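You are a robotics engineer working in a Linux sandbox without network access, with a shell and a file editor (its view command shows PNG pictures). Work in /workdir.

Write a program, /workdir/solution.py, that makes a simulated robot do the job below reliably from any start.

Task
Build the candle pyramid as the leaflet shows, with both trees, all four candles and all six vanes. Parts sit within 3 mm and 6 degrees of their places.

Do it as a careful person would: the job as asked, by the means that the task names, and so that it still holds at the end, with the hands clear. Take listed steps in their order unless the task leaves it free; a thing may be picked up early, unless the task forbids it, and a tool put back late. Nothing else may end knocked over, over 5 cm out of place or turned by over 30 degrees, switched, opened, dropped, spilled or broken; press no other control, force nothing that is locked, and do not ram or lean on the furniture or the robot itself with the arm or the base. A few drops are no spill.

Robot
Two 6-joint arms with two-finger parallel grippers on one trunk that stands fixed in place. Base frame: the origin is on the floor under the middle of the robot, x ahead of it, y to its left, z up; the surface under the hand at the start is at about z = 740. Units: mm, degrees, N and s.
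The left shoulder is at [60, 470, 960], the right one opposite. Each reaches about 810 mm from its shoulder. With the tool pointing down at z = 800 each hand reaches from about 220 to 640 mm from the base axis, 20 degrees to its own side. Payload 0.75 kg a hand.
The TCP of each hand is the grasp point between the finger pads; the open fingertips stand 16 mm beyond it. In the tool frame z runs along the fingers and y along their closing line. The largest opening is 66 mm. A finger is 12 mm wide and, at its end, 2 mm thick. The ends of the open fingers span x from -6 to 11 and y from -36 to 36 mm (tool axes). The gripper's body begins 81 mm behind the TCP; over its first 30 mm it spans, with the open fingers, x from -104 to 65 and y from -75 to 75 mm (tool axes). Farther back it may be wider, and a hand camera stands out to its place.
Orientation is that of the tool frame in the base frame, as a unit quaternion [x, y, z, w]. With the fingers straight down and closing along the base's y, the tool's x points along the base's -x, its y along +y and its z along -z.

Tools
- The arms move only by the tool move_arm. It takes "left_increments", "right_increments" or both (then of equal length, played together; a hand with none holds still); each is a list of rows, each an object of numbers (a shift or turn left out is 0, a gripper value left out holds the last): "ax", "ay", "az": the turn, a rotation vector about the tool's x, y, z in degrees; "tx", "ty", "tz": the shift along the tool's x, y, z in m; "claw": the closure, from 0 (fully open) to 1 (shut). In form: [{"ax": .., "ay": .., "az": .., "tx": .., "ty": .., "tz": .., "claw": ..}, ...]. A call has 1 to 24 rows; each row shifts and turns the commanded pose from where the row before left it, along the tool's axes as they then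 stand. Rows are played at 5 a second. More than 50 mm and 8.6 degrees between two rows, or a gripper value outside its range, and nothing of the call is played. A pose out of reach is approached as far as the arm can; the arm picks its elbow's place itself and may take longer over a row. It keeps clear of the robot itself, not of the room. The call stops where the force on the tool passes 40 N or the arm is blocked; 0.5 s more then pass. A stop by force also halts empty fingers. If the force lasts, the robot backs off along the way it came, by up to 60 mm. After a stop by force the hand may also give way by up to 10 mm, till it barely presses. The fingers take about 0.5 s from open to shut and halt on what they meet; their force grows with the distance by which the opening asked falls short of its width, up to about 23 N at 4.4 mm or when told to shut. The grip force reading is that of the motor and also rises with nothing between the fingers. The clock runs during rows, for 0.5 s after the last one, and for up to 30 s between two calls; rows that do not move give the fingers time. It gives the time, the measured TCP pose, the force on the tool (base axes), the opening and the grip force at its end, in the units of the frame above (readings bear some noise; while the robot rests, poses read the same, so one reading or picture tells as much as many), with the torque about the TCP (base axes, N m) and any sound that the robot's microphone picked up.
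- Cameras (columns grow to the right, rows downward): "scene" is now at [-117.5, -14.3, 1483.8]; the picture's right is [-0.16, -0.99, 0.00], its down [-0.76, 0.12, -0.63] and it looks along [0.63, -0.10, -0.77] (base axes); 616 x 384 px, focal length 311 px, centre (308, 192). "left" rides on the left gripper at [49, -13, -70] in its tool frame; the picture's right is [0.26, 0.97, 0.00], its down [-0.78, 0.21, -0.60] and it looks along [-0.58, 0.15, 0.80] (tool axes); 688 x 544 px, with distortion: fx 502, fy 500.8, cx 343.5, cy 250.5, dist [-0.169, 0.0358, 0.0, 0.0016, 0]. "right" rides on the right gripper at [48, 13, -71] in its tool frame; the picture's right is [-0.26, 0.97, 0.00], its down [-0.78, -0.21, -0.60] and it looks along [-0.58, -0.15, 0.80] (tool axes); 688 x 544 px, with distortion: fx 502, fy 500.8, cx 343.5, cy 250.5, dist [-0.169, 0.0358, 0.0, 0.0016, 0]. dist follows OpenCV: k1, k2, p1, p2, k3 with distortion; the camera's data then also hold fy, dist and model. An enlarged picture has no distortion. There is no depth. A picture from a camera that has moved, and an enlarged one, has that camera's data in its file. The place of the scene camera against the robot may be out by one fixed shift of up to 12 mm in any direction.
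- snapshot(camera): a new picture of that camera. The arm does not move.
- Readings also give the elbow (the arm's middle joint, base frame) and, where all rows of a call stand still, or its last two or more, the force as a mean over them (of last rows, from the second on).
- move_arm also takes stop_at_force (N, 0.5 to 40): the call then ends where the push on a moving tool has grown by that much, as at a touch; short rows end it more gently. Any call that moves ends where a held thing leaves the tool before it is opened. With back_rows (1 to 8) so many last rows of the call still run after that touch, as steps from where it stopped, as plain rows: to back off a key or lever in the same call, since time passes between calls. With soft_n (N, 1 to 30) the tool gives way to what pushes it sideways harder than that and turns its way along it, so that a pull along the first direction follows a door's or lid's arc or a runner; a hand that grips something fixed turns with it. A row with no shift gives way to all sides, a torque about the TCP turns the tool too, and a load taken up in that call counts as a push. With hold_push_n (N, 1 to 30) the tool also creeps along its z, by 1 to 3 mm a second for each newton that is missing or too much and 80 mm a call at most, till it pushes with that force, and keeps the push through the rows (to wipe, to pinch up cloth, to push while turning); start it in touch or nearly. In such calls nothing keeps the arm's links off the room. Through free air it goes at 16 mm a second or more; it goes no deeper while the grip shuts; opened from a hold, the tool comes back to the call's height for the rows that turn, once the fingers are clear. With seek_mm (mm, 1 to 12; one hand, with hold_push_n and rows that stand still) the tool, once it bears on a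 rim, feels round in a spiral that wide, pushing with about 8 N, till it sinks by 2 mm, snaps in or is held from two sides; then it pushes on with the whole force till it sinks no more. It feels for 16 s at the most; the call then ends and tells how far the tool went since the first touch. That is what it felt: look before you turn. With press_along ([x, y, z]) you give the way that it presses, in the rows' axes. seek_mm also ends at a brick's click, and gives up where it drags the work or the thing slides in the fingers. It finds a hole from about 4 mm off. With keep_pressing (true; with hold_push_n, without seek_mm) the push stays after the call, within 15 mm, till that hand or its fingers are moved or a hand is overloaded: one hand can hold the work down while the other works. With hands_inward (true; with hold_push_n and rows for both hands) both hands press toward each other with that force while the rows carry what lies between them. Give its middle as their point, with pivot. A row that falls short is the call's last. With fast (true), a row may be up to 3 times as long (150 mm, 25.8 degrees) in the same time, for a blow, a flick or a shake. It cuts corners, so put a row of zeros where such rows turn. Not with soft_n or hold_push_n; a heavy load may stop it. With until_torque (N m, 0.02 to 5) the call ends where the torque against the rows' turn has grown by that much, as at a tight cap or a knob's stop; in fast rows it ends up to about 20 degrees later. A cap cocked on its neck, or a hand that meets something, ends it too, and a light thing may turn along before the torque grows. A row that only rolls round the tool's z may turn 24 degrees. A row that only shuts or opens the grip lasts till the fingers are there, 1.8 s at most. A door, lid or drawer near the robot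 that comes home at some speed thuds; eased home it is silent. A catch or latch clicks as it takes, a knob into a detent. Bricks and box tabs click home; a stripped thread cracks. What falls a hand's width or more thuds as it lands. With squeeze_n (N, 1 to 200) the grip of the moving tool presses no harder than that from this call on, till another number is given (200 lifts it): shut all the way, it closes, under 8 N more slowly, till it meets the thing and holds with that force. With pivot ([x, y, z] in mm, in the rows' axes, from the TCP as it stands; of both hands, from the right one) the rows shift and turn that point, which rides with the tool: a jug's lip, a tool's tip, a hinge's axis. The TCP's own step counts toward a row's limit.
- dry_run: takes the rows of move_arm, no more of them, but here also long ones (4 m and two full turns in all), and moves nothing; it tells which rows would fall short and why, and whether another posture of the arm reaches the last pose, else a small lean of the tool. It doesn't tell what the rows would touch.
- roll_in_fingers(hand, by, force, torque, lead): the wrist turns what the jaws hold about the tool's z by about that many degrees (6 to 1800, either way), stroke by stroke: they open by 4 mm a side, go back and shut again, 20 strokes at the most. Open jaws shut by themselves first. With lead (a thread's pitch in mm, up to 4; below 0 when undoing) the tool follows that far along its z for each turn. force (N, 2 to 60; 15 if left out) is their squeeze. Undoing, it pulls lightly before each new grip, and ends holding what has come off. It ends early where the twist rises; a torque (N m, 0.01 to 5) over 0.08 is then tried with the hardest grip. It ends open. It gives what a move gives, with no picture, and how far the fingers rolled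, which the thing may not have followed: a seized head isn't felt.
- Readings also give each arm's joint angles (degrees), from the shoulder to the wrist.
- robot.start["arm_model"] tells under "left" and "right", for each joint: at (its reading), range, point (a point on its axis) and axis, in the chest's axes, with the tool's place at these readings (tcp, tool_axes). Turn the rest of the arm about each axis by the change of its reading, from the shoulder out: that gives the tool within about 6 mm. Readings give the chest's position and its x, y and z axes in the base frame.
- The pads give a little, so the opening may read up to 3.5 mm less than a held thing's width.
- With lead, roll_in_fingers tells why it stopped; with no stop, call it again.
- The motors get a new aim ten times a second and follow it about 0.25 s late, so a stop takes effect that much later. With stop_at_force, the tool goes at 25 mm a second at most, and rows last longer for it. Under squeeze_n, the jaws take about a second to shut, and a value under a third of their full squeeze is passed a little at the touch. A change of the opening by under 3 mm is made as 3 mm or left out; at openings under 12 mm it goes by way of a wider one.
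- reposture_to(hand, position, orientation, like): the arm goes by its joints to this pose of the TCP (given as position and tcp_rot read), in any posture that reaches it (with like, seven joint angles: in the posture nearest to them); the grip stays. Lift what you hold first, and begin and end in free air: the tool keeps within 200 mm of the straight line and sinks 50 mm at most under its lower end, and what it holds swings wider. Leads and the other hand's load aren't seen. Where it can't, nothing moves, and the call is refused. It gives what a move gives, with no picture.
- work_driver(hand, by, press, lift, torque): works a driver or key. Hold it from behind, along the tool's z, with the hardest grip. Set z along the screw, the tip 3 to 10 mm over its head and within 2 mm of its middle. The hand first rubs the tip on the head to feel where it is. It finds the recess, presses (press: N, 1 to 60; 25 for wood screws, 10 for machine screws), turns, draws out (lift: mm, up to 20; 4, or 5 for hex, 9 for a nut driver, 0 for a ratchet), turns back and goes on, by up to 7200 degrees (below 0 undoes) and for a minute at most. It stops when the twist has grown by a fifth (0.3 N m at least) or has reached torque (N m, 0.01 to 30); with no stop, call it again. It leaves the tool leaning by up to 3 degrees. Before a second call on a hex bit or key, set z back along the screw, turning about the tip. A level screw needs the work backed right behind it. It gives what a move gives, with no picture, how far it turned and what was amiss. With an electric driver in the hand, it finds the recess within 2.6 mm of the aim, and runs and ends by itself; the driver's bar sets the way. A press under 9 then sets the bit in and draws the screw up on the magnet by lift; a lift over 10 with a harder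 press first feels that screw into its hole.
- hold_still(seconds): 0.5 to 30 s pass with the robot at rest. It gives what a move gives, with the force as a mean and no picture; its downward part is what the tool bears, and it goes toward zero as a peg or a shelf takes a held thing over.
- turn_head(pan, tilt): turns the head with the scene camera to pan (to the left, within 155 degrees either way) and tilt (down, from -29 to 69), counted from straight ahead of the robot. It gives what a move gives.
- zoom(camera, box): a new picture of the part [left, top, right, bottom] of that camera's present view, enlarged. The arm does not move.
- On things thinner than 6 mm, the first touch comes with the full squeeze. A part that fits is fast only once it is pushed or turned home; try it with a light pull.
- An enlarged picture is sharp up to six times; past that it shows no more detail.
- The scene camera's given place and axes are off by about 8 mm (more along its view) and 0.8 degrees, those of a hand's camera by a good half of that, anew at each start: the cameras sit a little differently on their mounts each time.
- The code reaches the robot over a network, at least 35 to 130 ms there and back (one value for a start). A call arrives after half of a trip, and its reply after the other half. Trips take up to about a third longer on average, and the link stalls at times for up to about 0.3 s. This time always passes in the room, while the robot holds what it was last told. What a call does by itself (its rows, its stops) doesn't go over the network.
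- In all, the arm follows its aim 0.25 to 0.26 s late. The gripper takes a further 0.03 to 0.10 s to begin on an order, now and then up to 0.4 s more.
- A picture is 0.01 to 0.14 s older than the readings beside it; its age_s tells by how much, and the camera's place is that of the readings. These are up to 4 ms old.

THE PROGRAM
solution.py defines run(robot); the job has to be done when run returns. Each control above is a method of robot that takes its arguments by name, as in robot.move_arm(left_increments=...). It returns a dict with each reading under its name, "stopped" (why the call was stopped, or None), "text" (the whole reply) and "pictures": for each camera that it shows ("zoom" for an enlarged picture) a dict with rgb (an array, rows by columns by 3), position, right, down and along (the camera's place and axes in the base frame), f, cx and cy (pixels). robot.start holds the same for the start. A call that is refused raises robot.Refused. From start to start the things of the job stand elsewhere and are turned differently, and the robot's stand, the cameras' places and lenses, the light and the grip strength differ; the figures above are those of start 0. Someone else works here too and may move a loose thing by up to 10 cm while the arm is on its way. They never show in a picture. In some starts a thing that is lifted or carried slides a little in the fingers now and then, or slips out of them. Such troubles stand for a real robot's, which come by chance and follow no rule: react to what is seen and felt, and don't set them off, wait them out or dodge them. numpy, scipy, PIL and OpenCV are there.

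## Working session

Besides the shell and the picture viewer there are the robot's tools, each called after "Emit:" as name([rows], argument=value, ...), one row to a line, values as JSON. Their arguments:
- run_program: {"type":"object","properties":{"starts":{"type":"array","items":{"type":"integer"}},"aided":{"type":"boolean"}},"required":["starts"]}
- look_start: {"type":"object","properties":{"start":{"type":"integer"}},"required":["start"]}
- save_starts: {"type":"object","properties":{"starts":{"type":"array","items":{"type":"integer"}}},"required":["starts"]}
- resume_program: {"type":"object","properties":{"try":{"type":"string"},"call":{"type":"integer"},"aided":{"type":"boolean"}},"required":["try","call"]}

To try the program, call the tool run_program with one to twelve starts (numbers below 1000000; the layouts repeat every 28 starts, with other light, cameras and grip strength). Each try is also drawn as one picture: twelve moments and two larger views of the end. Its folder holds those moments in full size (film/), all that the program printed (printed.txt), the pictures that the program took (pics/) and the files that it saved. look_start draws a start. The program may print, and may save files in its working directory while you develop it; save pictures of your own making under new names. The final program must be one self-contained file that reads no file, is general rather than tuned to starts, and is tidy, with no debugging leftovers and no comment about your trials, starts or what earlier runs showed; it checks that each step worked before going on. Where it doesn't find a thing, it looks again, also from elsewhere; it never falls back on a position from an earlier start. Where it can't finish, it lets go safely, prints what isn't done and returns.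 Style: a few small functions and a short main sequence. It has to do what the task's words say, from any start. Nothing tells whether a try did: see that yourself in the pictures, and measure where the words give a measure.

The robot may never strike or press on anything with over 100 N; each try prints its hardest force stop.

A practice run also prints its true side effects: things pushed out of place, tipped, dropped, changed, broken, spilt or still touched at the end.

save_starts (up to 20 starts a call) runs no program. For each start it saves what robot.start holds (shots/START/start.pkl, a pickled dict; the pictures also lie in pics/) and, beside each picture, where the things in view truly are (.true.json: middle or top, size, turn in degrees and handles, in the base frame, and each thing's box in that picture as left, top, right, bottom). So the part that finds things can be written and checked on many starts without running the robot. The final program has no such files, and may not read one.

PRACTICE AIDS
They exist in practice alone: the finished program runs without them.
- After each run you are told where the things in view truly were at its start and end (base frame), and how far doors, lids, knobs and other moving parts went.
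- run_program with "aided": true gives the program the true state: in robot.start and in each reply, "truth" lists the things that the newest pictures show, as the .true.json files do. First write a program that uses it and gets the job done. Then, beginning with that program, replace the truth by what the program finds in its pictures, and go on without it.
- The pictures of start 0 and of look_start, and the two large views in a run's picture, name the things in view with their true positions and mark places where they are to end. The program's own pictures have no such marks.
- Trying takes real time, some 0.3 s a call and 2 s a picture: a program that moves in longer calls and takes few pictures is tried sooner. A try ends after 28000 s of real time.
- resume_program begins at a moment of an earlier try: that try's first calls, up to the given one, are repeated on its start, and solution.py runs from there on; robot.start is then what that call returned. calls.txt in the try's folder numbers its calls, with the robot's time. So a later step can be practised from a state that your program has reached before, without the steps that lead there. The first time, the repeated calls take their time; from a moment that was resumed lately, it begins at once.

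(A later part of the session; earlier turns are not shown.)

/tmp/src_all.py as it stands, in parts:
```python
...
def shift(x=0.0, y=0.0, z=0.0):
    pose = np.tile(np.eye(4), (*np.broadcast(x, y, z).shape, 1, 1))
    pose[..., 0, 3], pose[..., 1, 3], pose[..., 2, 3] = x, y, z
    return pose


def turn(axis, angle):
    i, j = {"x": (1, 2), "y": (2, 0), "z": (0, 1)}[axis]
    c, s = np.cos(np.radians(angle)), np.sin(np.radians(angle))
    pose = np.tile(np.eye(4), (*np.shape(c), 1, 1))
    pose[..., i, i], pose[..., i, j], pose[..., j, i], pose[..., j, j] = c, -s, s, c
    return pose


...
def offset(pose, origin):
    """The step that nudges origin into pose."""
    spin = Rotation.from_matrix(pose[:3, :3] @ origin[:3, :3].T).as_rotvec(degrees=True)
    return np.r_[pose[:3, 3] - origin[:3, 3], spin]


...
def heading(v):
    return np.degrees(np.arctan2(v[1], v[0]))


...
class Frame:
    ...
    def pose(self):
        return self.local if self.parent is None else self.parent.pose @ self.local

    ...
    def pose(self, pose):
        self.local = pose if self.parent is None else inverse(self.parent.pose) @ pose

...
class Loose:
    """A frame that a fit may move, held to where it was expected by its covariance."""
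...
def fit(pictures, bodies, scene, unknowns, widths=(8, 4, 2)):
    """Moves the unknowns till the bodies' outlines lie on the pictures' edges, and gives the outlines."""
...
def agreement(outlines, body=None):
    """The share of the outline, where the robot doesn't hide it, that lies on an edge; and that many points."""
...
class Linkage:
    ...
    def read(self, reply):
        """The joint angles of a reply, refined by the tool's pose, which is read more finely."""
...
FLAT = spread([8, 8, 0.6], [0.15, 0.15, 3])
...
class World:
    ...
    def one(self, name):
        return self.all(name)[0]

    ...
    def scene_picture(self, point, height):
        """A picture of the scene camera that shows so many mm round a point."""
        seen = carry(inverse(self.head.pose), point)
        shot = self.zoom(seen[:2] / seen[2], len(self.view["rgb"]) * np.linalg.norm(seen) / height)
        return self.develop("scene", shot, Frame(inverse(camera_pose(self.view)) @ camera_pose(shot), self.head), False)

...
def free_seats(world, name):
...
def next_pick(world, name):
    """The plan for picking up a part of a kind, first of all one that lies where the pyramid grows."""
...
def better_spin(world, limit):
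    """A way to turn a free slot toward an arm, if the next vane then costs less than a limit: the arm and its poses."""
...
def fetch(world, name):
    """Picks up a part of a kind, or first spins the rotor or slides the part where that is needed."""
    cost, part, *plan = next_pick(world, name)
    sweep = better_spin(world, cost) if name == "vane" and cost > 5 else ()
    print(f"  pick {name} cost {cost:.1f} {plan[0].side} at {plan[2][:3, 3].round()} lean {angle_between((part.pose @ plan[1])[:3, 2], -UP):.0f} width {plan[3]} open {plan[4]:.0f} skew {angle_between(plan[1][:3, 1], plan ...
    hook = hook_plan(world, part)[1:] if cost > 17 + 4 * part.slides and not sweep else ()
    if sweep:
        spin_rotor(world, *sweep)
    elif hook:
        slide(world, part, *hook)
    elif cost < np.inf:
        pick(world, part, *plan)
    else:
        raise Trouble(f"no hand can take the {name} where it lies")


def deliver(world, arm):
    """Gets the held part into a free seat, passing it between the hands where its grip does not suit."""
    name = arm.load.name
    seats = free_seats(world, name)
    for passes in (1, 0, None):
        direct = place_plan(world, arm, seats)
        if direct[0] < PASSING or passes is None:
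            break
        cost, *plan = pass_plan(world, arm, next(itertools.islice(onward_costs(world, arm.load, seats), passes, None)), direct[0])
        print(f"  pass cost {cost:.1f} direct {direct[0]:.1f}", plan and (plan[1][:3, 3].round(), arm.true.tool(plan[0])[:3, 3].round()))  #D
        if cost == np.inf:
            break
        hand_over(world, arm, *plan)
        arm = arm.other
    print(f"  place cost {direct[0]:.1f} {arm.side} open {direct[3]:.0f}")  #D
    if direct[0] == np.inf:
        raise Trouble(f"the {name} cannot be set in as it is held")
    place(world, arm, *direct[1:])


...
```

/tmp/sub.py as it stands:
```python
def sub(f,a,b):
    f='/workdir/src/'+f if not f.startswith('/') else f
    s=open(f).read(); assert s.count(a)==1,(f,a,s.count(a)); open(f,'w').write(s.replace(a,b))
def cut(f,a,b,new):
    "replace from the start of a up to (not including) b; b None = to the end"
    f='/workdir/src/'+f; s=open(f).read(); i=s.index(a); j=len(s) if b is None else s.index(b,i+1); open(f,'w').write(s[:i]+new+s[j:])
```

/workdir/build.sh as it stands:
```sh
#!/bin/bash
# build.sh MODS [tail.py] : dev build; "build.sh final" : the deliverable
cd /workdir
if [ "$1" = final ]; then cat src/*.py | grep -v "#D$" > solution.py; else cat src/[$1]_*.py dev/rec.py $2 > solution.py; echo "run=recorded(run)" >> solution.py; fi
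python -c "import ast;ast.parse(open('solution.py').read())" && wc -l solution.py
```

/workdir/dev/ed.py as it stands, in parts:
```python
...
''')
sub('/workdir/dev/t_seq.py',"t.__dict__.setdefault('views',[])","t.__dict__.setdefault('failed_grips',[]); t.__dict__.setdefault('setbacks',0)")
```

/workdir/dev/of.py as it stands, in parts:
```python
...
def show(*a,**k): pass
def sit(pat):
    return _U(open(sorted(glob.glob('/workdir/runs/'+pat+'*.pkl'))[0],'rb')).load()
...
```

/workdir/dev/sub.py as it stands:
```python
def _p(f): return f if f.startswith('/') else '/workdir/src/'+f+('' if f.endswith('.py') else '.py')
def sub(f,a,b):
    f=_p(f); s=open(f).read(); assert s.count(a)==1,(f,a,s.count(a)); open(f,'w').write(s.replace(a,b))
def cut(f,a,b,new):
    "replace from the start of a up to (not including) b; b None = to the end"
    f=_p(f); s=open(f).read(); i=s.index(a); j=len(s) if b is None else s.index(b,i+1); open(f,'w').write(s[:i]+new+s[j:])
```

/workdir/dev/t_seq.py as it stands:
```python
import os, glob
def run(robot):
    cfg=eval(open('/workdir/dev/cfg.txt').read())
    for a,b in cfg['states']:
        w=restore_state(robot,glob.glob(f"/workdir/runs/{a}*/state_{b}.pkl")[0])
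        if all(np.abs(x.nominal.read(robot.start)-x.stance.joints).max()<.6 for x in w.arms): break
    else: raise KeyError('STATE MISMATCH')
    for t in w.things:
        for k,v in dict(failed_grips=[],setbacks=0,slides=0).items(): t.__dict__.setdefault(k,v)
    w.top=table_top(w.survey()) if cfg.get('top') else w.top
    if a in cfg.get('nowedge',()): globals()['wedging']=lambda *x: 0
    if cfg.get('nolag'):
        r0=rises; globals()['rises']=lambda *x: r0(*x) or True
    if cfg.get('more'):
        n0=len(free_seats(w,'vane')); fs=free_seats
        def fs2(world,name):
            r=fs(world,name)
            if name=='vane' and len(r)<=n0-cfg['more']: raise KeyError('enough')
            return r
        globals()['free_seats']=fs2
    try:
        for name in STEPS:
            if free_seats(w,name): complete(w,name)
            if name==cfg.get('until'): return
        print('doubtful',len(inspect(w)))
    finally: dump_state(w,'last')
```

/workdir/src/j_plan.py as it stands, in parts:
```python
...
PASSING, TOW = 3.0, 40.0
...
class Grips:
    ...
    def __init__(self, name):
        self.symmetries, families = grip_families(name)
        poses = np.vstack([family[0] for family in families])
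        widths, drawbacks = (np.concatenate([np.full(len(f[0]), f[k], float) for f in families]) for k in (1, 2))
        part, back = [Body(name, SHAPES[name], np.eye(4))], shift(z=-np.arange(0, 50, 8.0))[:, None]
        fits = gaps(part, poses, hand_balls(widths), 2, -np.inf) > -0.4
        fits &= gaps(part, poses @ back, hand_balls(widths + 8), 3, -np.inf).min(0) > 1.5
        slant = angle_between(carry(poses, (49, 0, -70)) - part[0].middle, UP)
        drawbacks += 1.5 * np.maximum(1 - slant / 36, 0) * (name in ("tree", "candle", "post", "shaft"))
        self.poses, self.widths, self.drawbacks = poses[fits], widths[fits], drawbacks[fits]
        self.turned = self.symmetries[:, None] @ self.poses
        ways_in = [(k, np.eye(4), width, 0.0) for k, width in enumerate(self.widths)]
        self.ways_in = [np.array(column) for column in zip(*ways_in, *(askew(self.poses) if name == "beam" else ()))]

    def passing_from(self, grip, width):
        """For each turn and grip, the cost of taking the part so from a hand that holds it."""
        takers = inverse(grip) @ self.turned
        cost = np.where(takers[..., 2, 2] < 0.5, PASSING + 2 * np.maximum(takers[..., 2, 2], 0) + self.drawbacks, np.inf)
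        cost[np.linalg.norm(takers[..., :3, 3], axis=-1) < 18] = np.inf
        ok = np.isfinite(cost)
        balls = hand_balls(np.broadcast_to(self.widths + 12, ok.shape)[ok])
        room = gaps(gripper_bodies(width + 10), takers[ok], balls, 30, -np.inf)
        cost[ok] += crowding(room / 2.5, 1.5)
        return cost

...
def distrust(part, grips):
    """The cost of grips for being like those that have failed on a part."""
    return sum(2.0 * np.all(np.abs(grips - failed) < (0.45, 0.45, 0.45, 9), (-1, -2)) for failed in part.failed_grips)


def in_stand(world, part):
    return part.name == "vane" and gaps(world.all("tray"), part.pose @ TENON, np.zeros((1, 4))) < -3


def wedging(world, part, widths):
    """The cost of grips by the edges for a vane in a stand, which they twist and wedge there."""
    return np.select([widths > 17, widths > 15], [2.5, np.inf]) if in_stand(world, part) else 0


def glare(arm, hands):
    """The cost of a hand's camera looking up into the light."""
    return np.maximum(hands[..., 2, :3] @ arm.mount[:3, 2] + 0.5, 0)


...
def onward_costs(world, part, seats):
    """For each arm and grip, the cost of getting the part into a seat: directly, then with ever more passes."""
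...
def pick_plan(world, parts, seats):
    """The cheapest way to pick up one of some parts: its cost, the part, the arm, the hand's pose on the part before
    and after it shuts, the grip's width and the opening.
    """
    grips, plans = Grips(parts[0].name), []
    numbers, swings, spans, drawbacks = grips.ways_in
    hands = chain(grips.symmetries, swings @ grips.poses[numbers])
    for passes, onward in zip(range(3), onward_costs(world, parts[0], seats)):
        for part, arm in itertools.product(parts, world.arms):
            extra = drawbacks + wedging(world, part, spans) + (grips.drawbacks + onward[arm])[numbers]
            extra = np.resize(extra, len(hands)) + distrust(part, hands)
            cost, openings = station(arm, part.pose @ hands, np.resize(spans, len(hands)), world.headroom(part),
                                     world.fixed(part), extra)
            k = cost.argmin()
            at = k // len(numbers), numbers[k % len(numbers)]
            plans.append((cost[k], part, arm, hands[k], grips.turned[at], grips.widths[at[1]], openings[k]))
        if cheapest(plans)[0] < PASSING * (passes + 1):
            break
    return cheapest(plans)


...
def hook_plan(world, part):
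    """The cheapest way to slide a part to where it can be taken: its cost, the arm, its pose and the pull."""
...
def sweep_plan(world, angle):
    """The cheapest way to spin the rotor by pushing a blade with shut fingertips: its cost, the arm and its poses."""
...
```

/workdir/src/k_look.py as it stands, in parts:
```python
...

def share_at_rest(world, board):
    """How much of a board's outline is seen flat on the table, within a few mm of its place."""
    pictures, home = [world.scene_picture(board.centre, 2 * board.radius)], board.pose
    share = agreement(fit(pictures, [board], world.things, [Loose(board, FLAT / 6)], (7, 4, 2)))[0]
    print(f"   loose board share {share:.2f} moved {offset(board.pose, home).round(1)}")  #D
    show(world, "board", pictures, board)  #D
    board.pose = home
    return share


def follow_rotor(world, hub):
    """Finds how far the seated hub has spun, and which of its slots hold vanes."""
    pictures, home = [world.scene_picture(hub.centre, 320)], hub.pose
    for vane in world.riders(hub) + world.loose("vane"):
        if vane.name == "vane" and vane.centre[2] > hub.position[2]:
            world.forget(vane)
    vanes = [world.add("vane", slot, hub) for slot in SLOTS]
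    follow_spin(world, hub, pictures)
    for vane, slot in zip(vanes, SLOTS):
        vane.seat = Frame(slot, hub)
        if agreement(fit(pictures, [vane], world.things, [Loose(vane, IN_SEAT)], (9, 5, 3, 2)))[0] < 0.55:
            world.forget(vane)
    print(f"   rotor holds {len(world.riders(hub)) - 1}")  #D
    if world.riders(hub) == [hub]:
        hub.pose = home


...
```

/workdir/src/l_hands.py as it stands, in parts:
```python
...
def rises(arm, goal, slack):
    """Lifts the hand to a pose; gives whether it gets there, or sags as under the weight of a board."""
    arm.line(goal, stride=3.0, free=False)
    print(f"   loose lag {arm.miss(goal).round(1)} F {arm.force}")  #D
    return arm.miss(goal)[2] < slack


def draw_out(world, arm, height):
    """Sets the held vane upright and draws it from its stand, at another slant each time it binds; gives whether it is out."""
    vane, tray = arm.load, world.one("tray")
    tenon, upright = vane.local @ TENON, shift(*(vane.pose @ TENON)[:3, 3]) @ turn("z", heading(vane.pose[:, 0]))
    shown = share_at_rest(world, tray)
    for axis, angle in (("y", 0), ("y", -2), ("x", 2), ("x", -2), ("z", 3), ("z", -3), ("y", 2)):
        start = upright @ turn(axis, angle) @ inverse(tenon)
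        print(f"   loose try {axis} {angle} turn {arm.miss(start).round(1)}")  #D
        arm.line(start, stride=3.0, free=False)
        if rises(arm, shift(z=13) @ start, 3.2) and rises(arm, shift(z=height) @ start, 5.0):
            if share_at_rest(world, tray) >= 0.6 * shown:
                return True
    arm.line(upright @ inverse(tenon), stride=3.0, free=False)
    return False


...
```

Emit:
resume_program(try="042_start152", call=871)

```text
start 152: the program ran to its end; ended at 1712 s after 93 calls; force stops 0; side effects: none; picture: runs/043_start152/film.png
truly, at the start (base frame, mm): pyramid base middle [493.0, -51.0, 760.0], turned -173.0 degrees; slim candle middle [348.0, -255.0, 783.0], turned -90.0 degrees; slim candle middle [348.0, -321.0, 783.0], turned -90.0 degrees; slim candle middle [348.0, -387.0, 783.0], turned -90.0 degrees; slim candle middle [348.0, -453.0, 783.0], turned -90.0 degrees; turntable middle [513.0, -287.0, 771.0], turned -90.0 degrees; little fir tree middle [685.0, -255.0, 772.0], turned 128.0 degrees; little fir tree middle [440.0, -475.0, 780.0], turned -93.0 degrees; turned post middle [518.0, -380.0, 806.0], turned -90.0 degrees; turned post middle [518.0, -428.0, 806.0], turned -90.0 degrees; cross beam middle [671.0, -431.0, 752.0], turned -163.0 degrees; centre shaft middle [518.0, -476.0, 810.0], turned -90.0 degrees; fan hub middle [333.0, -573.0, 765.0], turned 129.0 degrees; fan vane middle [399.0, 354.0, 753.0], turned 60.0 degrees; fan vane middle [510.0, 436.0, 752.0], turned 77.0 degrees; fan vane middle [398.0, 161.0, 768.0], turned 1.0 degrees
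truly, at the end (base frame, mm): pyramid base middle [493.0, -51.0, 760.0], turned -173.0 degrees; slim candle middle [572.0, -112.0, 796.0], turned -4.0 degrees; slim candle middle [432.0, -129.0, 796.0], turned 111.0 degrees; slim candle middle [415.0, 11.0, 796.0], turned 38.0 degrees; slim candle middle [555.0, 29.0, 796.0], turned -169.0 degrees; turntable middle [493.0, -51.0, 784.0], turned 9.0 degrees; little fir tree middle [488.0, -17.0, 800.0], turned -124.0 degrees; little fir tree middle [499.0, -84.0, 800.0], turned 19.0 degrees; turned post middle [419.0, -60.0, 816.0], turned 9.0 degrees; turned post middle [568.0, -41.0, 816.0], turned -36.0 degrees; cross beam middle [493.0, -51.0, 864.0], turned -173.0 degrees; centre shaft middle [493.0, -51.0, 848.0], turned 94.0 degrees; fan hub middle [494.0, -52.0, 914.0], turned 10.0 degrees; fan vane middle [470.0, -115.0, 910.0], turned -110.0 degrees; fan vane middle [510.0, 436.0, 752.0], turned 77.0 degrees; fan vane middle [452.0, 1.0, 913.0], turned 128.0 degrees
Setback: the vane jams in its stand
KeyError: 'enough'
calls 94 cpu 40 MB 256
```

Emit:
resume_program(try="042_start155", call=774)

```text
start 155: the program ran to its end; ended at 1398 s after 70 calls; force stops 0; side effects: none; picture: runs/044_start155/film.png
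truly, at the start (base frame, mm): pyramid base middle [428.0, 80.0, 760.0], turned 175.0 degrees; slim candle middle [298.0, -155.0, 783.0], turned -90.0 degrees; slim candle middle [298.0, -221.0, 783.0], turned -90.0 degrees; slim candle middle [298.0, -287.0, 783.0], turned -90.0 degrees; slim candle middle [298.0, -353.0, 783.0], turned -90.0 degrees; turntable middle [540.0, -149.0, 771.0], turned -84.0 degrees; little fir tree middle [392.0, -440.0, 772.0], turned 86.0 degrees; little fir tree middle [279.0, -92.0, 772.0], turned 24.0 degrees; turned post middle [468.0, -280.0, 806.0], turned -90.0 degrees; turned post middle [468.0, -328.0, 806.0], turned -90.0 degrees; cross beam middle [604.0, -276.0, 753.0], turned 5.0 degrees; centre shaft middle [468.0, -376.0, 810.0], turned -90.0 degrees; fan hub middle [421.0, -131.0, 773.0], turned 171.0 degrees; fan vane middle [293.0, 567.0, 752.0], turned -85.0 degrees; fan vane middle [381.0, 398.0, 760.0], turned 167.0 degrees; fan vane middle [469.0, 583.0, 752.0], turned 26.0 degrees
truly, at the end (base frame, mm): pyramid base middle [429.0, 81.0, 760.0], turned 175.0 degrees; slim candle middle [352.0, 16.0, 796.0], turned -35.0 degrees; slim candle middle [493.0, 4.0, 796.0], turned -36.0 degrees; slim candle middle [364.0, 157.0, 796.0], turned 39.0 degrees; slim candle middle [505.0, 145.0, 796.0], turned -140.0 degrees; turntable middle [429.0, 80.0, 784.0], turned 0.0 degrees; little fir tree middle [429.0, 114.0, 800.0], turned 87.0 degrees; little fir tree middle [429.0, 46.0, 800.0], turned -38.0 degrees; turned post middle [354.0, 87.0, 816.0], turned -4.0 degrees; turned post middle [504.0, 74.0, 816.0], turned -95.0 degrees; cross beam middle [429.0, 80.0, 864.0], turned -5.0 degrees; centre shaft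 middle [429.0, 80.0, 848.0], turned 82.0 degrees; fan hub middle [428.0, 79.0, 914.0], turned 176.0 degrees; fan vane middle [293.0, 567.0, 752.0], turned -85.0 degrees; fan vane middle [381.0, 398.0, 760.0], turned 168.0 degrees; fan vane middle [469.0, 583.0, 752.0], turned 26.0 degrees
KeyError: 'enough'
calls 71 cpu 39 MB 298
```

```bash
cd /workdir; for d in runs/043* runs/044*; do echo $d; grep "pick \|grasp miss\|loose\|Setback\|fixture\|in hand share\|release share" $d/out.txt | sed -e 's/  */ /g' -e 's/\[ /[/g' | cut -c1-140 | head -70; done
```

```text
runs/043_start152
 pick vane cost 5.3 left at [25. 3. 15.] lean 27 width 15.885576516978134 open 32 skew 0
 grasp miss [-0.9 -0.1 -1.2 0.1 -0.1 -0.1] opening 14.4 width 15.885576516978134
 loose board share 0.99 moved [-1. -1. 0. 0. 0. -0.1]
 loose try y 0 turn [-1. -0.3 1.1 0.7 -2.4 -0. ]
 loose lag [3.4 -1.6 9.8 -0.7 -1.3 0.1] F [7. -1.3 -13.1]
 loose try y -2 turn [2.5 -1.6 -2.3 -0.6 -3.3 0.1]
 loose lag [2.3 -1.7 7.4 -0.6 -0.9 0. ] F [20.2 -4.8 -12.5]
 loose try x 2 turn [3.3 -2.6 -6.4 1.4 1.2 0.1]
 loose lag [1.9 -0.8 7.6 -0.4 -0.7 -0.1] F [20.9 -6.4 -11.7]
 loose try x -2 turn [1.8 1. -5.6 -4.4 -0.8 -0.1]
 loose lag [0.6 -1. 6. -0.6 -0.5 0.1] F [10.7 -2.5 -11.9]
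 loose try z 3 turn [0.4 -0.5 -6.9 1.4 -0.4 3.1]
 loose lag [1.9 -1.7 7.4 -0.4 -0.4 0.6] F [20. -5.7 -10.8]
 loose try z -3 turn [2.3 -4.5 -5.6 -0.5 -0.4 -5.4]
 loose lag [2.3 -1.6 6.7 -0.6 -0.9 -0.5] F [16.6 -4.7 -11.7]
 loose try y 2 turn [3. -0.2 -7.2 -0.5 1. 2.5]
 loose lag [1.5 -2. 7.9 -0.4 -0.8 0.2] F [10.9 -2.7 -12.8]
Setback: the vane jams in its stand
 fixture tray [48, 117, 116, 117] moved [-1.7 3.7 0.5 0. 0.1 -1.5]
 pick vane cost 6.0 left at [13. 0. 21.] lean 43 width 11.8 open 28 skew 0
 grasp miss [-0.4 0.4 0.7 -0.1 -0. -0. ] opening 11.2 width 11.8
 loose board share 1.00 moved [0.6 -0.5 -0. -0. 0. -0.1]
 loose try y 0 turn [-1.2 -1. 0.6 2. -2.3 -0. ]
 loose lag [0.7 -0.5 2.3 -0.2 -0.3 -0. ] F [2. -2. -7.7]
 loose lag [1.4 -0.8 4. -0.4 -0.7 -0. ] F [1.2 -1.3 -7.1]
 loose board share 0.99 moved [0.2 -0.1 -0. -0. 0. -0.1]
 in hand share 0.77 moved [-0.3 -0.1 0.9 0. -0.8 0.2] opening 11.0
 in hand share 0.86 moved [0.2 -0.2 -0.5 0. 0.4 0. ] opening 11.0
 in hand share 0.91 moved [-0.7 -0.1 0.3 0.1 1.1 -0.5] opening 11.0
 after release share 0.95 off seat [0.4 -0.4 0.7 0.4 2.5 0.6]
runs/044_start155
 pick vane cost 0.4 left at [22. 0. 16.] lean 13 width 11.8 open 28 skew 0
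 grasp miss [0.4 0. 0.3 0.1 -0.2 -0. ] opening 10.8 width 11.8
 loose board share 0.91 moved [-0. -0.5 0.1 0. -0. 0.2]
 loose try y 0 turn [-1.1 -1.3 1. 2.9 -2.5 -0.1]
 loose lag [0.1 0. 2.1 0.1 -0.1 0.3] F [5.7 -2.5 -8. ]
 loose lag [0.6 -1. 2.9 0. -0.3 -0.1] F [0.8 0.7 -7.7]
 loose board share 0.83 moved [0.2 -0.2 0. 0. -0. 0.2]
 in hand share 0.85 moved [-0.1 -0.4 -0.7 -0.6 0.4 0.1] opening 10.8
 in hand share 0.73 moved [-0. 0.2 1.2 0. -0. -0.2] opening 10.8
 in hand share 0.75 moved [-0.7 0.2 0.2 0.9 2.7 -0.2] opening 10.8
 after release share 0.84 off seat [-0.1 0.3 0.9 1.1 -0.4 -0.4]
```

```bash
cd /workdir/dev; python - <<'E'
s=open('t_seq.py').read()
if 'nolag' not in s:
    s=s.replace("""    if cfg.get('more'):""","""    if cfg.get('nolag'):
        r0=rises; globals()['rises']=lambda *x: r0(*x) or True
    if cfg.get('more'):""")
open('t_seq.py','w').write(s)
E
echo "dict(until='none',more=1,nolag=1,nowedge=['042_start152'],states=[('042_start152','vane3'),('042_start155','hub1'),('042_start146','vane2'),('042_start145','vane1')])" > cfg.txt; cd ..; ./build.sh a-m dev/t_seq.py
```

```text
2690 solution.py
```

Emit:
resume_program(try="042_start152", call=871)

```text
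start 152: the program ran to its end; ended at 1786 s after 114 calls; force stops 0; side effects: none; picture: runs/045_start152/film.png
truly, at the start (base frame, mm): pyramid base middle [493.0, -51.0, 760.0], turned -173.0 degrees; slim candle middle [348.0, -255.0, 783.0], turned -90.0 degrees; slim candle middle [348.0, -321.0, 783.0], turned -90.0 degrees; slim candle middle [348.0, -387.0, 783.0], turned -90.0 degrees; slim candle middle [348.0, -453.0, 783.0], turned -90.0 degrees; turntable middle [513.0, -287.0, 771.0], turned -90.0 degrees; little fir tree middle [685.0, -255.0, 772.0], turned 128.0 degrees; little fir tree middle [440.0, -475.0, 780.0], turned -93.0 degrees; turned post middle [518.0, -380.0, 806.0], turned -90.0 degrees; turned post middle [518.0, -428.0, 806.0], turned -90.0 degrees; cross beam middle [671.0, -431.0, 752.0], turned -163.0 degrees; centre shaft middle [518.0, -476.0, 810.0], turned -90.0 degrees; fan hub middle [333.0, -573.0, 765.0], turned 129.0 degrees; fan vane middle [399.0, 354.0, 753.0], turned 60.0 degrees; fan vane middle [510.0, 436.0, 752.0], turned 77.0 degrees; fan vane middle [398.0, 161.0, 768.0], turned 1.0 degrees
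truly, at the end (base frame, mm): pyramid base middle [493.0, -51.0, 760.0], turned -173.0 degrees; slim candle middle [573.0, -112.0, 796.0], turned -4.0 degrees; slim candle middle [432.0, -129.0, 796.0], turned 111.0 degrees; slim candle middle [415.0, 11.0, 796.0], turned 38.0 degrees; slim candle middle [555.0, 26.0, 796.0], turned -164.0 degrees; turntable middle [494.0, -51.0, 784.0], turned 9.0 degrees; little fir tree middle [488.0, -17.0, 800.0], turned -124.0 degrees; little fir tree middle [499.0, -84.0, 800.0], turned 19.0 degrees; turned post middle [419.0, -60.0, 816.0], turned 9.0 degrees; turned post middle [568.0, -41.0, 816.0], turned -36.0 degrees; cross beam middle [493.0, -51.0, 864.0], turned -173.0 degrees; centre shaft middle [493.0, -51.0, 848.0], turned 94.0 degrees; fan hub middle [491.0, -51.0, 914.0], turned 8.0 degrees; fan vane middle [467.0, -113.0, 910.0], turned -111.0 degrees; fan vane middle [510.0, 436.0, 752.0], turned 77.0 degrees; fan vane middle [450.0, 3.0, 910.0], turned 127.0 degrees
Setback: the left arm was stopped: stopped in row 10 (left hand): the held thing left the tool; the commanded 
KeyError: 'enough'
calls 115 cpu 74 MB 258
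```

```bash
cd /workdir; for d in runs/045*; do echo $d; grep "pick \|grasp miss\|loose\|Setback\|fixture\|in hand share\|release share" $d/out.txt | sed -e 's/  */ /g' -e 's/\[ /[/g' | cut -c1-140 | head -50; done; echo; awk '/vane try 2 call 1182/{p=1} p' runs/042_start158/out.txt | grep -v "inspect\|surprise\|feed" | sed -e 's/  */ /g' -e 's/\[ /[/g' | cut -c1-150 | head -70
```

```text
runs/045_start152
 pick vane cost 5.3 left at [25. 3. 15.] lean 27 width 15.885576516978134 open 32 skew 0
 grasp miss [-0.5 -0.2 -1.1 -0.1 -0.2 -0.1] opening 14.6 width 15.885576516978134
 loose board share 1.00 moved [-0.5 -1.2 0. 0. 0. -0.1]
 loose try y 0 turn [-1.1 -0.2 1.2 0.4 -2.5 -0. ]
 loose lag [2.2 -1.3 7.4 -0.5 -0.9 -0.1] F [19. -5.3 -12.7]
 loose lag [1.4 -1.4 8.1 -0.5 -0.8 0. ] F [5.7 -1.5 -12.6]
 loose board share 0.65 moved [7.5 1.8 0. -0. 0. 1. ]
 in hand share 0.59 moved [0.7 0.7 0.2 4.1 -5.8 4.7] opening 13.5
Setback: the left arm was stopped: stopped in row 10 (left hand): the held thing left the tool; the commanded pose is now the measured one
 fixture tray [3, 3, 3, 29] moved [96.2 -98.6 0.7 -0. 0. -21.2]
 pick vane cost 7.1 left at [0. 13. -12.] lean 50 width 14.0 open 30 skew 0
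 grasp miss [2.8 -0.7 4.7 0. -0.7 -0.3] opening 13.0 width 14.0
 in hand share 0.96 moved [-1.1 -0.3 -0.1 -1. 3.1 -0.3] opening 12.8
 in hand share 0.76 moved [0.1 -0.4 -0.3 1.4 2. 0.3] opening 12.8
 grasp miss [-0.3 0. 0.1 -0. -0. 0.2] opening 11.2 width 11.8
 in hand share 0.78 moved [-0.3 0.5 0.1 -0.4 -0.3 -0.6] opening 11.2
 in hand share 0.65 moved [-0.1 -0.2 0.9 0.8 0. 0.9] opening 11.2
 in hand share 0.66 moved [0.6 -0. -0.3 0.6 -2.3 0.5] opening 11.2
 after release share 0.79 off seat [0.1 -0.1 1.5 -0.3 -2.2 1.4]

vane try 2 call 1182 cpu 485
 spin option 31 for right: effort 0.0 by right, cost 16.5 against 13.0
 pick vane cost 13.0 left at [22. 0. 16.] lean 13 width 11.8 open 28 skew 0
 standoff share 1.00 moved [-0. 0. 0. -0. 0. -0.]
 grasp miss [-0.3 0. 0.3 0. -0.1 -0.2] opening 10.9 width 11.8
 in hand share 0.93 moved [-0.1 0.1 -0.1 -0.4 -0.2 0.5] opening 10.9
 pass cost 13.5 direct inf (array([87., -11., 1.]), array([480., 160., 870.]))
 in hand share 0.87 moved [0.1 -0. 0.5 0.9 0.2 0.2] opening 10.9
 meeting share 0.93 drift [0. 0.2 -0. -0. -0.1 0.1]
 grasp miss [0.5 -0.3 -0.4 -0. -0. 0. ] opening 2.0 width 2.7
 in hand share 0.89 moved [-0. 0.2 0.2 -0.4 -0.2 -0.5] opening 2.0
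 pass cost 9.6 direct inf (array([25., -3., 13.]), array([480., 80., 940.]))
 in hand share 0.84 moved [0.1 0. 0.2 -0. -0.1 -0.3] opening 2.0
 meeting share 0.93 drift [-0.1 -0.8 0.2 -0. 0. -0. ]
 grasp miss [-0.2 -0.2 1.4 -0.1 0. 0.3] opening 14.6 width 15.88557651697813
 in hand share 0.78 moved [-1.4 -2.2 3.7 -18.5 -1.5 -10.4] opening 10.9
 place cost inf left open 0
Setback: the vane cannot be set in as it is held
vane try 3 call 1234 cpu 496
 in hand share 0.70 moved [-0.7 0.3 1. -0. -1.5 0. ] opening 10.9
 rotor holds 5
 pass cost 13.2 direct inf (array([87., -11., 1.]), array([480., 160., 870.]))
 in hand share 0.90 moved [-0.6 -0.3 -1.5 0.2 1.9 0.1] opening 10.9
 meeting share 0.92 drift [-0. 0. -0.4 -0.1 -0. -0. ]
 grasp miss [0.1 0.4 -0.2 -0.1 -0.1 0.1] opening 2.0 width 2.7
 in hand share 0.86 moved [-0. 0.1 0.7 -0.2 -0.7 -0.4] opening 2.0
 pass cost 9.6 direct inf (array([25., -3., 13.]), array([480., 80., 940.]))
 in hand share 0.93 moved [-0.3 0. -0.2 -0.1 0.1 -0.1] opening 2.0
 meeting share 0.94 drift [0.2 -0.4 -0.2 0. -0. -0. ]
 grasp miss [1.8 -1.5 2.6 -0.4 -0.5 0.3] opening 14.3 width 15.88557651697813
 in hand share 0.73 moved [-2.1 -2.1 -0.9 -18.9 0.5 -10.4] opening 10.9
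 place cost inf left open 0
Setback: the vane cannot be set in as it is held
vane try 4 call 1289 cpu 508
 in hand share 0.73 moved [-0.5 0.4 1.3 -0.5 -0.2 -0.2] opening 10.9
 rotor holds 5
 pass cost 13.1 direct inf (array([87., -11., 1.]), array([480., 160., 870.]))
 in hand share 0.89 moved [-0.6 -0.2 -0.6 0.5 0.6 0.3] opening 10.9
 meeting share 0.90 drift [-0.3 0. -0.3 -0. -0. -0. ]
 grasp miss [1.3 -0. 0.4 0.1 0.1 -0.1] opening 2.0 width 2.7
 in hand share 0.89 moved [-0.4 0.1 0.1 -0.3 -0.1 -0.4] opening 2.0
 pass cost 9.5 direct inf (array([25., -3., 13.]), array([480., 80., 940.]))
 in hand share 0.87 moved [-0.6 0. -0.3 -0.3 0. -0.2] opening 2.0
 meeting share 0.93 drift [0.5 -0.6 0.2 0. -0. -0. ]
 grasp miss [-1.8 0.6 -0.3 0.2 0.1 0.5] opening 14.6 width 15.88557651697813
 in hand share 0.71 moved [-2.8 -2.8 0.5 -19.4 -1.4 -10.4] opening 10.9
 place cost inf left open 0
Setback: the vane cannot be set in as it is held
vane try 5 call 1346 cpu 523
 rotor holds 5
 identify vane share 0.95 merit 1199/888 at [463.8 437.7 749.3] tilt 77
 pick vane cost 4.4 left at [78. -12. 0.] lean 44 width 2.7 open 19 skew 0
 standoff share 0.96 moved [0. -0.1 -0.1 0.1 -0.1 0.1]
 grasp miss [0.9 -0.9 1.3 -0.1 0.1 0. ] opening 2.0 width 2.7
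 in hand share 0.95 moved [0.6 0.3 0.3 0.4 -0.5 0.1] opening 2.0
 pass cost 4.2 direct inf (array([16., -0., 22.]), array([360., 160., 940.]))
 in hand share 0.70 moved [1. -0.2 0.6 -0.2 -0.6 1.1] opening 2.0
 meeting share 0.91 drift [-0.3 -0.5 -0.5 -0. -0. 0. ]
 grasp miss [-0.4 0. -0.6 -0.1 0.1 0.2] opening 10.9 width 11.8
 in hand share 0.71 moved [0.1 0.2 -0.4 -0.1 0.3 -0.5] opening 10.9
 place cost 0.3 right open 28
 in hand share 0.68 moved [0.8 0.1 -1.5 -0.3 -0.6 -0.4] opening 10.9
 aim all 0.82 share 0.72 carrier 0.83 in hand [0.4 0. -1.3 -0.2 -0.2 -0. ] seat [1. 0.8 -0. -0.1 -0.5 -3.1] drift [-0.4 -0.2 -0.6 -0. -0. -0. ]
 attempt 0 short -1.7
 in hand share 0.64 moved [0.8 0.1 0.2 0.3 -1.3 0.2] opening 10.9
 aim all 0.78 share 0.71 carrier 0.82 in hand [-0.3 0. 0.5 0.3 -1.5 0.1] seat [-1.4 1. -1.4 -1.2 -2.1 -0.4] drift [-0.5 0. -1.2 -0. 0. -0. ]
 before release off seat [1. -0.4 -0.8 0.6 0.4 0.7] misfit 0.50
 after release share 0.69 off seat [-0.2 -0.1 0.4 0.6 -3.5 0.3]
STATE vane6 call 1441
The pyramid is built.
```

```bash
cd /workdir/dev; cat > e2.py <<'E'
from sub import *
cut('k_look','def share_at_rest(','def follow_rotor(','''def share_at_rest(world, board):
    """Follows a board that may have slid by a few mm; gives the share of its outline that is seen flat on the table."""
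    pictures, home = [world.scene_picture(board.centre, 2 * board.radius)], board.pose
    share = agreement(fit(pictures, [board], world.things, [Loose(board, FLAT / 6)], (7, 4, 2)))[0]
    print(f"   loose board share {share:.2f} moved {offset(board.pose, home).round(1)}")  #D
    show(world, "board", pictures, board)  #D
    if np.linalg.norm(offset(board.pose, home)[:3]) > 5:
        board.pose, share = home, 0.0
    return share


''')
sub('l_hands','''    shown = share_at_rest(world, tray)
''','')
sub('l_hands','''        if rises(arm, shift(z=13) @ start, 3.2) and rises(arm, shift(z=height) @ start, 5.0):
            if share_at_rest(world, tray) >= 0.6 * shown:
                return True
''','''        shown = share_at_rest(world, tray)
        if rises(arm, shift(z=13) @ start, 3.4) and rises(arm, shift(z=height) @ start, 5.5):
            if share_at_rest(world, tray) >= 0.72 * shown:
                return True
''')
cut('j_plan','def wedging(','def glare(','')
sub('j_plan','''        self.turned = self.symmetries[:, None] @ self.poses
''','''        self.turned = self.symmetries[:, None] @ self.poses
        # Grips by the edges of its shank twist a vane, which does harm where a stand or the other hand holds it.
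        self.twisting = np.select([name != "vane", self.widths > 17, self.widths > 15], [0, 2.0, np.inf])
''')
sub('j_plan','''        cost = np.where(takers[..., 2, 2] < 0.5, PASSING + 2 * np.maximum(takers[..., 2, 2], 0) + self.drawbacks, np.inf)
        cost[np.linalg.norm(takers[..., :3, 3], axis=-1) < 18] = np.inf
''','''        cost = PASSING + 2 * np.maximum(takers[..., 2, 2], 0) + self.drawbacks + self.twisting
        cost[(takers[..., 2, 2] >= 0.5) | (np.linalg.norm(takers[..., :3, 3], axis=-1) < 18)] = np.inf
''')
sub('j_plan','''            extra = drawbacks + wedging(world, part, spans) + (grips.drawbacks + onward[arm])[numbers]
            extra = np.resize(extra, len(hands)) + distrust(part, hands)
''','''            extra = grips.drawbacks + onward[arm] + (grips.twisting if in_stand(world, part) else 0)
            extra = np.resize(drawbacks + extra[numbers], len(hands)) + distrust(part, hands)
''')
sub('j_plan','zip(range(3), onward_costs(','zip(range(4), onward_costs(')
sub('m_main','for passes in (1, 0, None):','for passes in (2, 1, 0, None):')
sub('m_main','''    hook = hook_plan(world, part)[1:] if cost > 17 + 4 * part.slides and not sweep else ()
''','''    awkward = cost > 17 + 4 * part.slides and not in_stand(world, part)
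    hook = hook_plan(world, part)[1:] if awkward and not sweep else ()
''')
E
python e2.py; cat mem.py | head -20; cat > t158.py <<'E'
exec(open('of.py').read())
w,pics,part=sit('042_start158/ov/1185')
t=time.time(); r=next_pick(w,'vane'); print(r[0],r[2].side,r[4][:3,3].round(),r[5],time.time()-t)
hub=w.one('hub'); print('slot',[heading(s.pose[:,0]) for s in free_seats(w,'vane')],[heading(a.true.shoulder[:3,3]-hub.position) for a in w.arms])
s=better_spin(w,r[0]); print(bool(s),time.time()-t)
for a in range(-180,181,30): print(a,round(sweep_plan(w,a)[0],1) if a else 0,end='; ')
home=hub.pose
for a in range(-180,180,30):
    hub.pose=home@turn('z',a); print(a,round(next_pick(w,'vane')[0],1),end='; ')
E
python t158.py
```

```text
import of,resource,tracemalloc
from of import *
def st(p):
    c,w=of._U(open(glob.glob('/workdir/runs/'+p)[0],'rb')).load()
    for t in w.things: t.__dict__.setdefault('failed_grips',[]); t.__dict__.setdefault('setbacks',0); t.__dict__.setdefault('slides',0)
    return w
if __name__=='__main__':
  tracemalloc.start()
  def T(name,f):
    tracemalloc.reset_peak(); t=time.time(); r=f(); print(name,round(time.time()-t,1),'s',tracemalloc.get_traced_memory()[1]//1e6,'MB',resource.getrusage(0).ru_maxrss//1000); return r
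  w=st('032_start59/state_post2.pkl'); T('candle',lambda:pick_plan(w,w.loose('candle'),free_seats(w,'candle')))
  T('beam',lambda:pick_plan(w,w.loose('beam'),free_seats(w,'beam')))
  w=st('032_start59/state_vane1.pkl'); T('vane',lambda:pick_plan(w,w.loose('vane'),free_seats(w,'vane')))
  for v in w.loose('vane')[:2]: T('hook',lambda:hook_plan(w,v))
  T('view',lambda:viewpoints(w.arms[0],w.one('hub').position,220,w.fixed(),30))
11.53117654067573 left [ 7.  0. 20.] 11.8 5.381717205047607
slot [np.float64(163.1132383354382)] [np.float64(128.8091356963967), np.float64(-141.16783776861925)]
  spin option 31 for right: effort 0.0 by right, cost 12.5 against 11.5
False 6.154273748397827
-180 0.1; -150 0.1; -120 0.0; -90 0.0; -60 0.0; -30 0.0; 0 0; 30 0.0; 60 0.0; 90 0.0; 120 0.0; 150 0.1; 180 0.1; -180 11.9; -150 11.9; -120 11.9; -90 11.9; -60 8.9; -30 9.6; 0 11.5; 30 11.5; 60 11.5; 90 11.5; 120 11.8; 150 19.1; 
```

```bash
cd /workdir/dev; sed -i "s/globals()\['wedging'\]=lambda \*x: 0/Grips('vane').twisting=np.zeros(len(Grips('vane').widths))/" t_seq.py; grep "STATE vane" ../runs/042_start158/out.txt; echo "dict(until='none',more=1,nolag=1,nowedge=['042_start152'],states=[('042_start152','vane3'),('042_start158','vane5')])" > cfg.txt; cd ..; ./build.sh a-m dev/t_seq.py
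```

```text
STATE vane1 call 937
STATE vane2 call 1008
STATE vane3 call 1050
STATE vane4 call 1094
STATE vane5 call 1159
STATE vane6 call 1441
2689 solution.py
```

Emit:
resume_program(try="042_start152", call=871)

```text
start 152: the program ran to its end; ended at 1846 s after 154 calls; force stops 0; side effects: none; picture: runs/046_start152/film.png
truly, at the start (base frame, mm): pyramid base middle [493.0, -51.0, 760.0], turned -173.0 degrees; slim candle middle [348.0, -255.0, 783.0], turned -90.0 degrees; slim candle middle [348.0, -321.0, 783.0], turned -90.0 degrees; slim candle middle [348.0, -387.0, 783.0], turned -90.0 degrees; slim candle middle [348.0, -453.0, 783.0], turned -90.0 degrees; turntable middle [513.0, -287.0, 771.0], turned -90.0 degrees; little fir tree middle [685.0, -255.0, 772.0], turned 128.0 degrees; little fir tree middle [440.0, -475.0, 780.0], turned -93.0 degrees; turned post middle [518.0, -380.0, 806.0], turned -90.0 degrees; turned post middle [518.0, -428.0, 806.0], turned -90.0 degrees; cross beam middle [671.0, -431.0, 752.0], turned -163.0 degrees; centre shaft middle [518.0, -476.0, 810.0], turned -90.0 degrees; fan hub middle [333.0, -573.0, 765.0], turned 129.0 degrees; fan vane middle [399.0, 354.0, 753.0], turned 60.0 degrees; fan vane middle [510.0, 436.0, 752.0], turned 77.0 degrees; fan vane middle [398.0, 161.0, 768.0], turned 1.0 degrees
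truly, at the end (base frame, mm): pyramid base middle [493.0, -51.0, 760.0], turned -173.0 degrees; slim candle middle [572.0, -112.0, 796.0], turned -4.0 degrees; slim candle middle [432.0, -129.0, 796.0], turned 111.0 degrees; slim candle middle [415.0, 11.0, 796.0], turned 38.0 degrees; slim candle middle [555.0, 29.0, 796.0], turned -169.0 degrees; turntable middle [493.0, -51.0, 784.0], turned 9.0 degrees; little fir tree middle [488.0, -17.0, 800.0], turned -124.0 degrees; little fir tree middle [499.0, -84.0, 800.0], turned 19.0 degrees; turned post middle [419.0, -60.0, 816.0], turned 9.0 degrees; turned post middle [568.0, -41.0, 816.0], turned -36.0 degrees; cross beam middle [493.0, -51.0, 864.0], turned -173.0 degrees; centre shaft middle [493.0, -51.0, 848.0], turned 96.0 degrees; fan hub middle [492.0, -52.0, 914.0], turned 13.0 degrees; fan vane middle [472.0, -117.0, 909.0], turned -107.0 degrees; fan vane middle [509.0, 438.0, 752.0], turned 77.0 degrees; fan vane middle [447.0, -2.0, 911.0], turned 132.0 degrees
Setback: the vane is not in the hand as it should be
Setback: the vane is not in the hand as it should be
Setback: the vane is not in the hand as it should be
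KeyError: 'enough'
calls 155 cpu 81 MB 257
```

```bash
cd /workdir; for d in runs/046*; do echo $d; grep "pick \|grasp miss\|loose\|Setback\|fixture\|in hand share\|release share" $d/out.txt | sed -e 's/  */ /g' -e 's/\[ /[/g' | cut -c1-140 | head -60; done
```

```text
runs/046_start152
 pick vane cost 5.3 left at [25. 3. 15.] lean 27 width 15.885576516978134 open 32 skew 0
 grasp miss [-0.4 -0.2 -1. 0. -0. 0.1] opening 14.6 width 15.885576516978134
 loose try y 0 turn [-1. -0.2 1.1 0.5 -2.3 -0. ]
 loose board share 0.99 moved [-0.5 -1.1 0. 0. 0. -0.1]
 loose lag [2.8 -1.5 7.3 -0.5 -0.9 0.1] F [19.6 -6.9 -11.4]
 loose lag [1.5 -1.2 7.4 -0.6 -0.8 -0. ] F [7.6 -3.1 -12.4]
 loose board share 0.61 moved [8.2 2.8 0. -0. 0. 0.9]
 loose try y -2 turn [0.6 -1.2 -26.7 -0.6 -2.8 -0. ]
 loose board share 0.95 moved [-0. 4.2 0. 0. 0. -1. ]
 loose lag [2.2 -2.3 8.2 -0.6 -0.9 -0. ] F [19.7 -5.7 -11.4]
 loose lag [1.5 -1.8 7.4 -0.6 -1.1 -0. ] F [4.6 -1.5 -13.4]
 loose board share 0.68 moved [8. 1.8 0. -0. 0. 1.3]
 loose try x 2 turn [2.4 -2.7 -28.4 1.4 0.9 -0. ]
 loose board share 0.98 moved [1.2 2.2 -0. 0. 0. -1.1]
 loose lag [2.4 -1.9 8. -0.6 -1. 0.2] F [4.6 -1.3 -12.1]
 loose lag [0.4 -1.6 6.9 -0.5 -0.6 0.1] F [9.1 -3. -12.2]
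 loose board share 0.62 moved [6.4 0.9 0. -0. 0. 0.9]
 loose try x -2 turn [0.4 0.2 -28.3 -4.5 -0.7 0.2]
 loose board share 1.00 moved [-0. 1. -0. 0. 0. -0.3]
 loose lag [2.7 -2.4 6.2 -0.5 -0.6 0.4] F [21.6 -4.7 -11. ]
 loose lag [0.7 -2.3 5.6 -0.6 -0.7 0.1] F [5.8 -1.3 -11.8]
 loose board share 0.68 moved [6.8 -0.5 0. 0. -0. 2.3]
 loose try z 3 turn [0.5 -1.8 -29.2 1.4 -0.7 3.1]
 loose board share 0.99 moved [1.6 -1.5 -0. 0. 0. 0.9]
 loose lag [0.5 -3.2 6.9 -0.4 -0.6 0.3] F [19.2 -5.2 -12.1]
 loose lag [1.9 -3.2 7.9 -0.6 -0.7 0.3] F [8.9 -2.5 -12.2]
 loose board share 0.58 moved [-0.1 -2.4 -0. 0. -0. 1.8]
 loose try z -3 turn [2.3 -5.9 -27.1 -0.6 -0.7 -5.7]
 loose board share 0.96 moved [-0.8 0.8 -0. 0. 0. -1.8]
 loose lag [3. -1.1 6.4 -0.5 -0.9 -0.4] F [20.9 -6.5 -11.1]
 loose lag [-0.5 -0.6 0.2 -0.2 -0.3 -0.1] F [1.1 -0.6 -7.2]
 loose board share 0.94 moved [-5.3 8.1 -0. 0. 0. -2.9]
 loose try y 2 turn [0.2 0.8 -35.8 -0.2 1.7 2.9]
 loose board share 0.92 moved [-5.4 7.9 -0. 0. 0. -2.9]
 loose lag [-1.2 -0.4 -1. 0.2 -0.1 0. ] F [14.2 -3.3 -6.6]
 loose lag [-2.8 0.1 -1.2 0.2 0.2 0.1] F [13.9 -3.8 -6.2]
 loose board share 0.91 moved [-5.3 8. -0. 0. 0. -2.9]
 in hand share 0.21 moved [-2.2 1.5 3.5 -0.9 -3.4 -0.3] opening 11.2
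Setback: the vane is not in the hand as it should be
 in hand share 0.21 moved [-3.2 1.5 2.2 -0.9 8.3 -0.3] opening 11.2
Setback: the vane is not in the hand as it should be
 in hand share 0.20 moved [-3.4 1.6 2.7 -1. 8.8 -0.6] opening 11.2
Setback: the vane is not in the hand as it should be
 fixture tray [18, 104, 106, 106] moved [-5.9 7.8 0.9 -0. 0.1 -2.9]
 pick vane cost 4.4 left at [87. -11. 1.] lean 46 width 2.7 open 19 skew 0
 grasp miss [-0.6 0.4 0.5 -0.1 0. 0.1] opening 2.0 width 2.7
 in hand share 0.73 moved [0.6 0.4 -1.5 -3.1 -0.5 -2.5] opening 2.0
 in hand share 0.89 moved [-1.5 -0.5 0.7 2.9 1.6 2. ] opening 2.0
 grasp miss [0.4 -2. 0.1 -0.1 0.5 0.1] opening 11.2 width 11.8
 in hand share 0.77 moved [1.1 -0.4 1. -0.2 0.7 -0.6] opening 11.2
 in hand share 0.60 moved [-0. 0.6 -1. 0.8 -0.2 0.9] opening 11.0
 in hand share 0.64 moved [-0.1 -0.1 0.1 -0.1 -0.6 0.1] opening 11.0
 after release share 0.79 off seat [-0.1 0.1 1.3 0.1 -2. -2.6]
```

```bash
cd /workdir/dev; cat > e3.py <<'E'
from sub import *
sub('k_look','''    if np.linalg.norm(offset(board.pose, home)[:3]) > 5:
        board.pose, share = home, 0.0
''','''    if share < 0.8:
        board.pose = home
''')
sub('l_hands','>= 0.72 * shown','>= 0.79 * shown')
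E
python e3.py; cd ..; ./build.sh a-m; rm -rf /tmp/src_047; cp -r src /tmp/src_047; rm -rf runs/0[012]*/ov runs/03[0-5]*/ov runs/0[012]*/pics runs/03[0-5]*/pics; du -sh runs
```

```text
2663 solution.py
23G	runs
```

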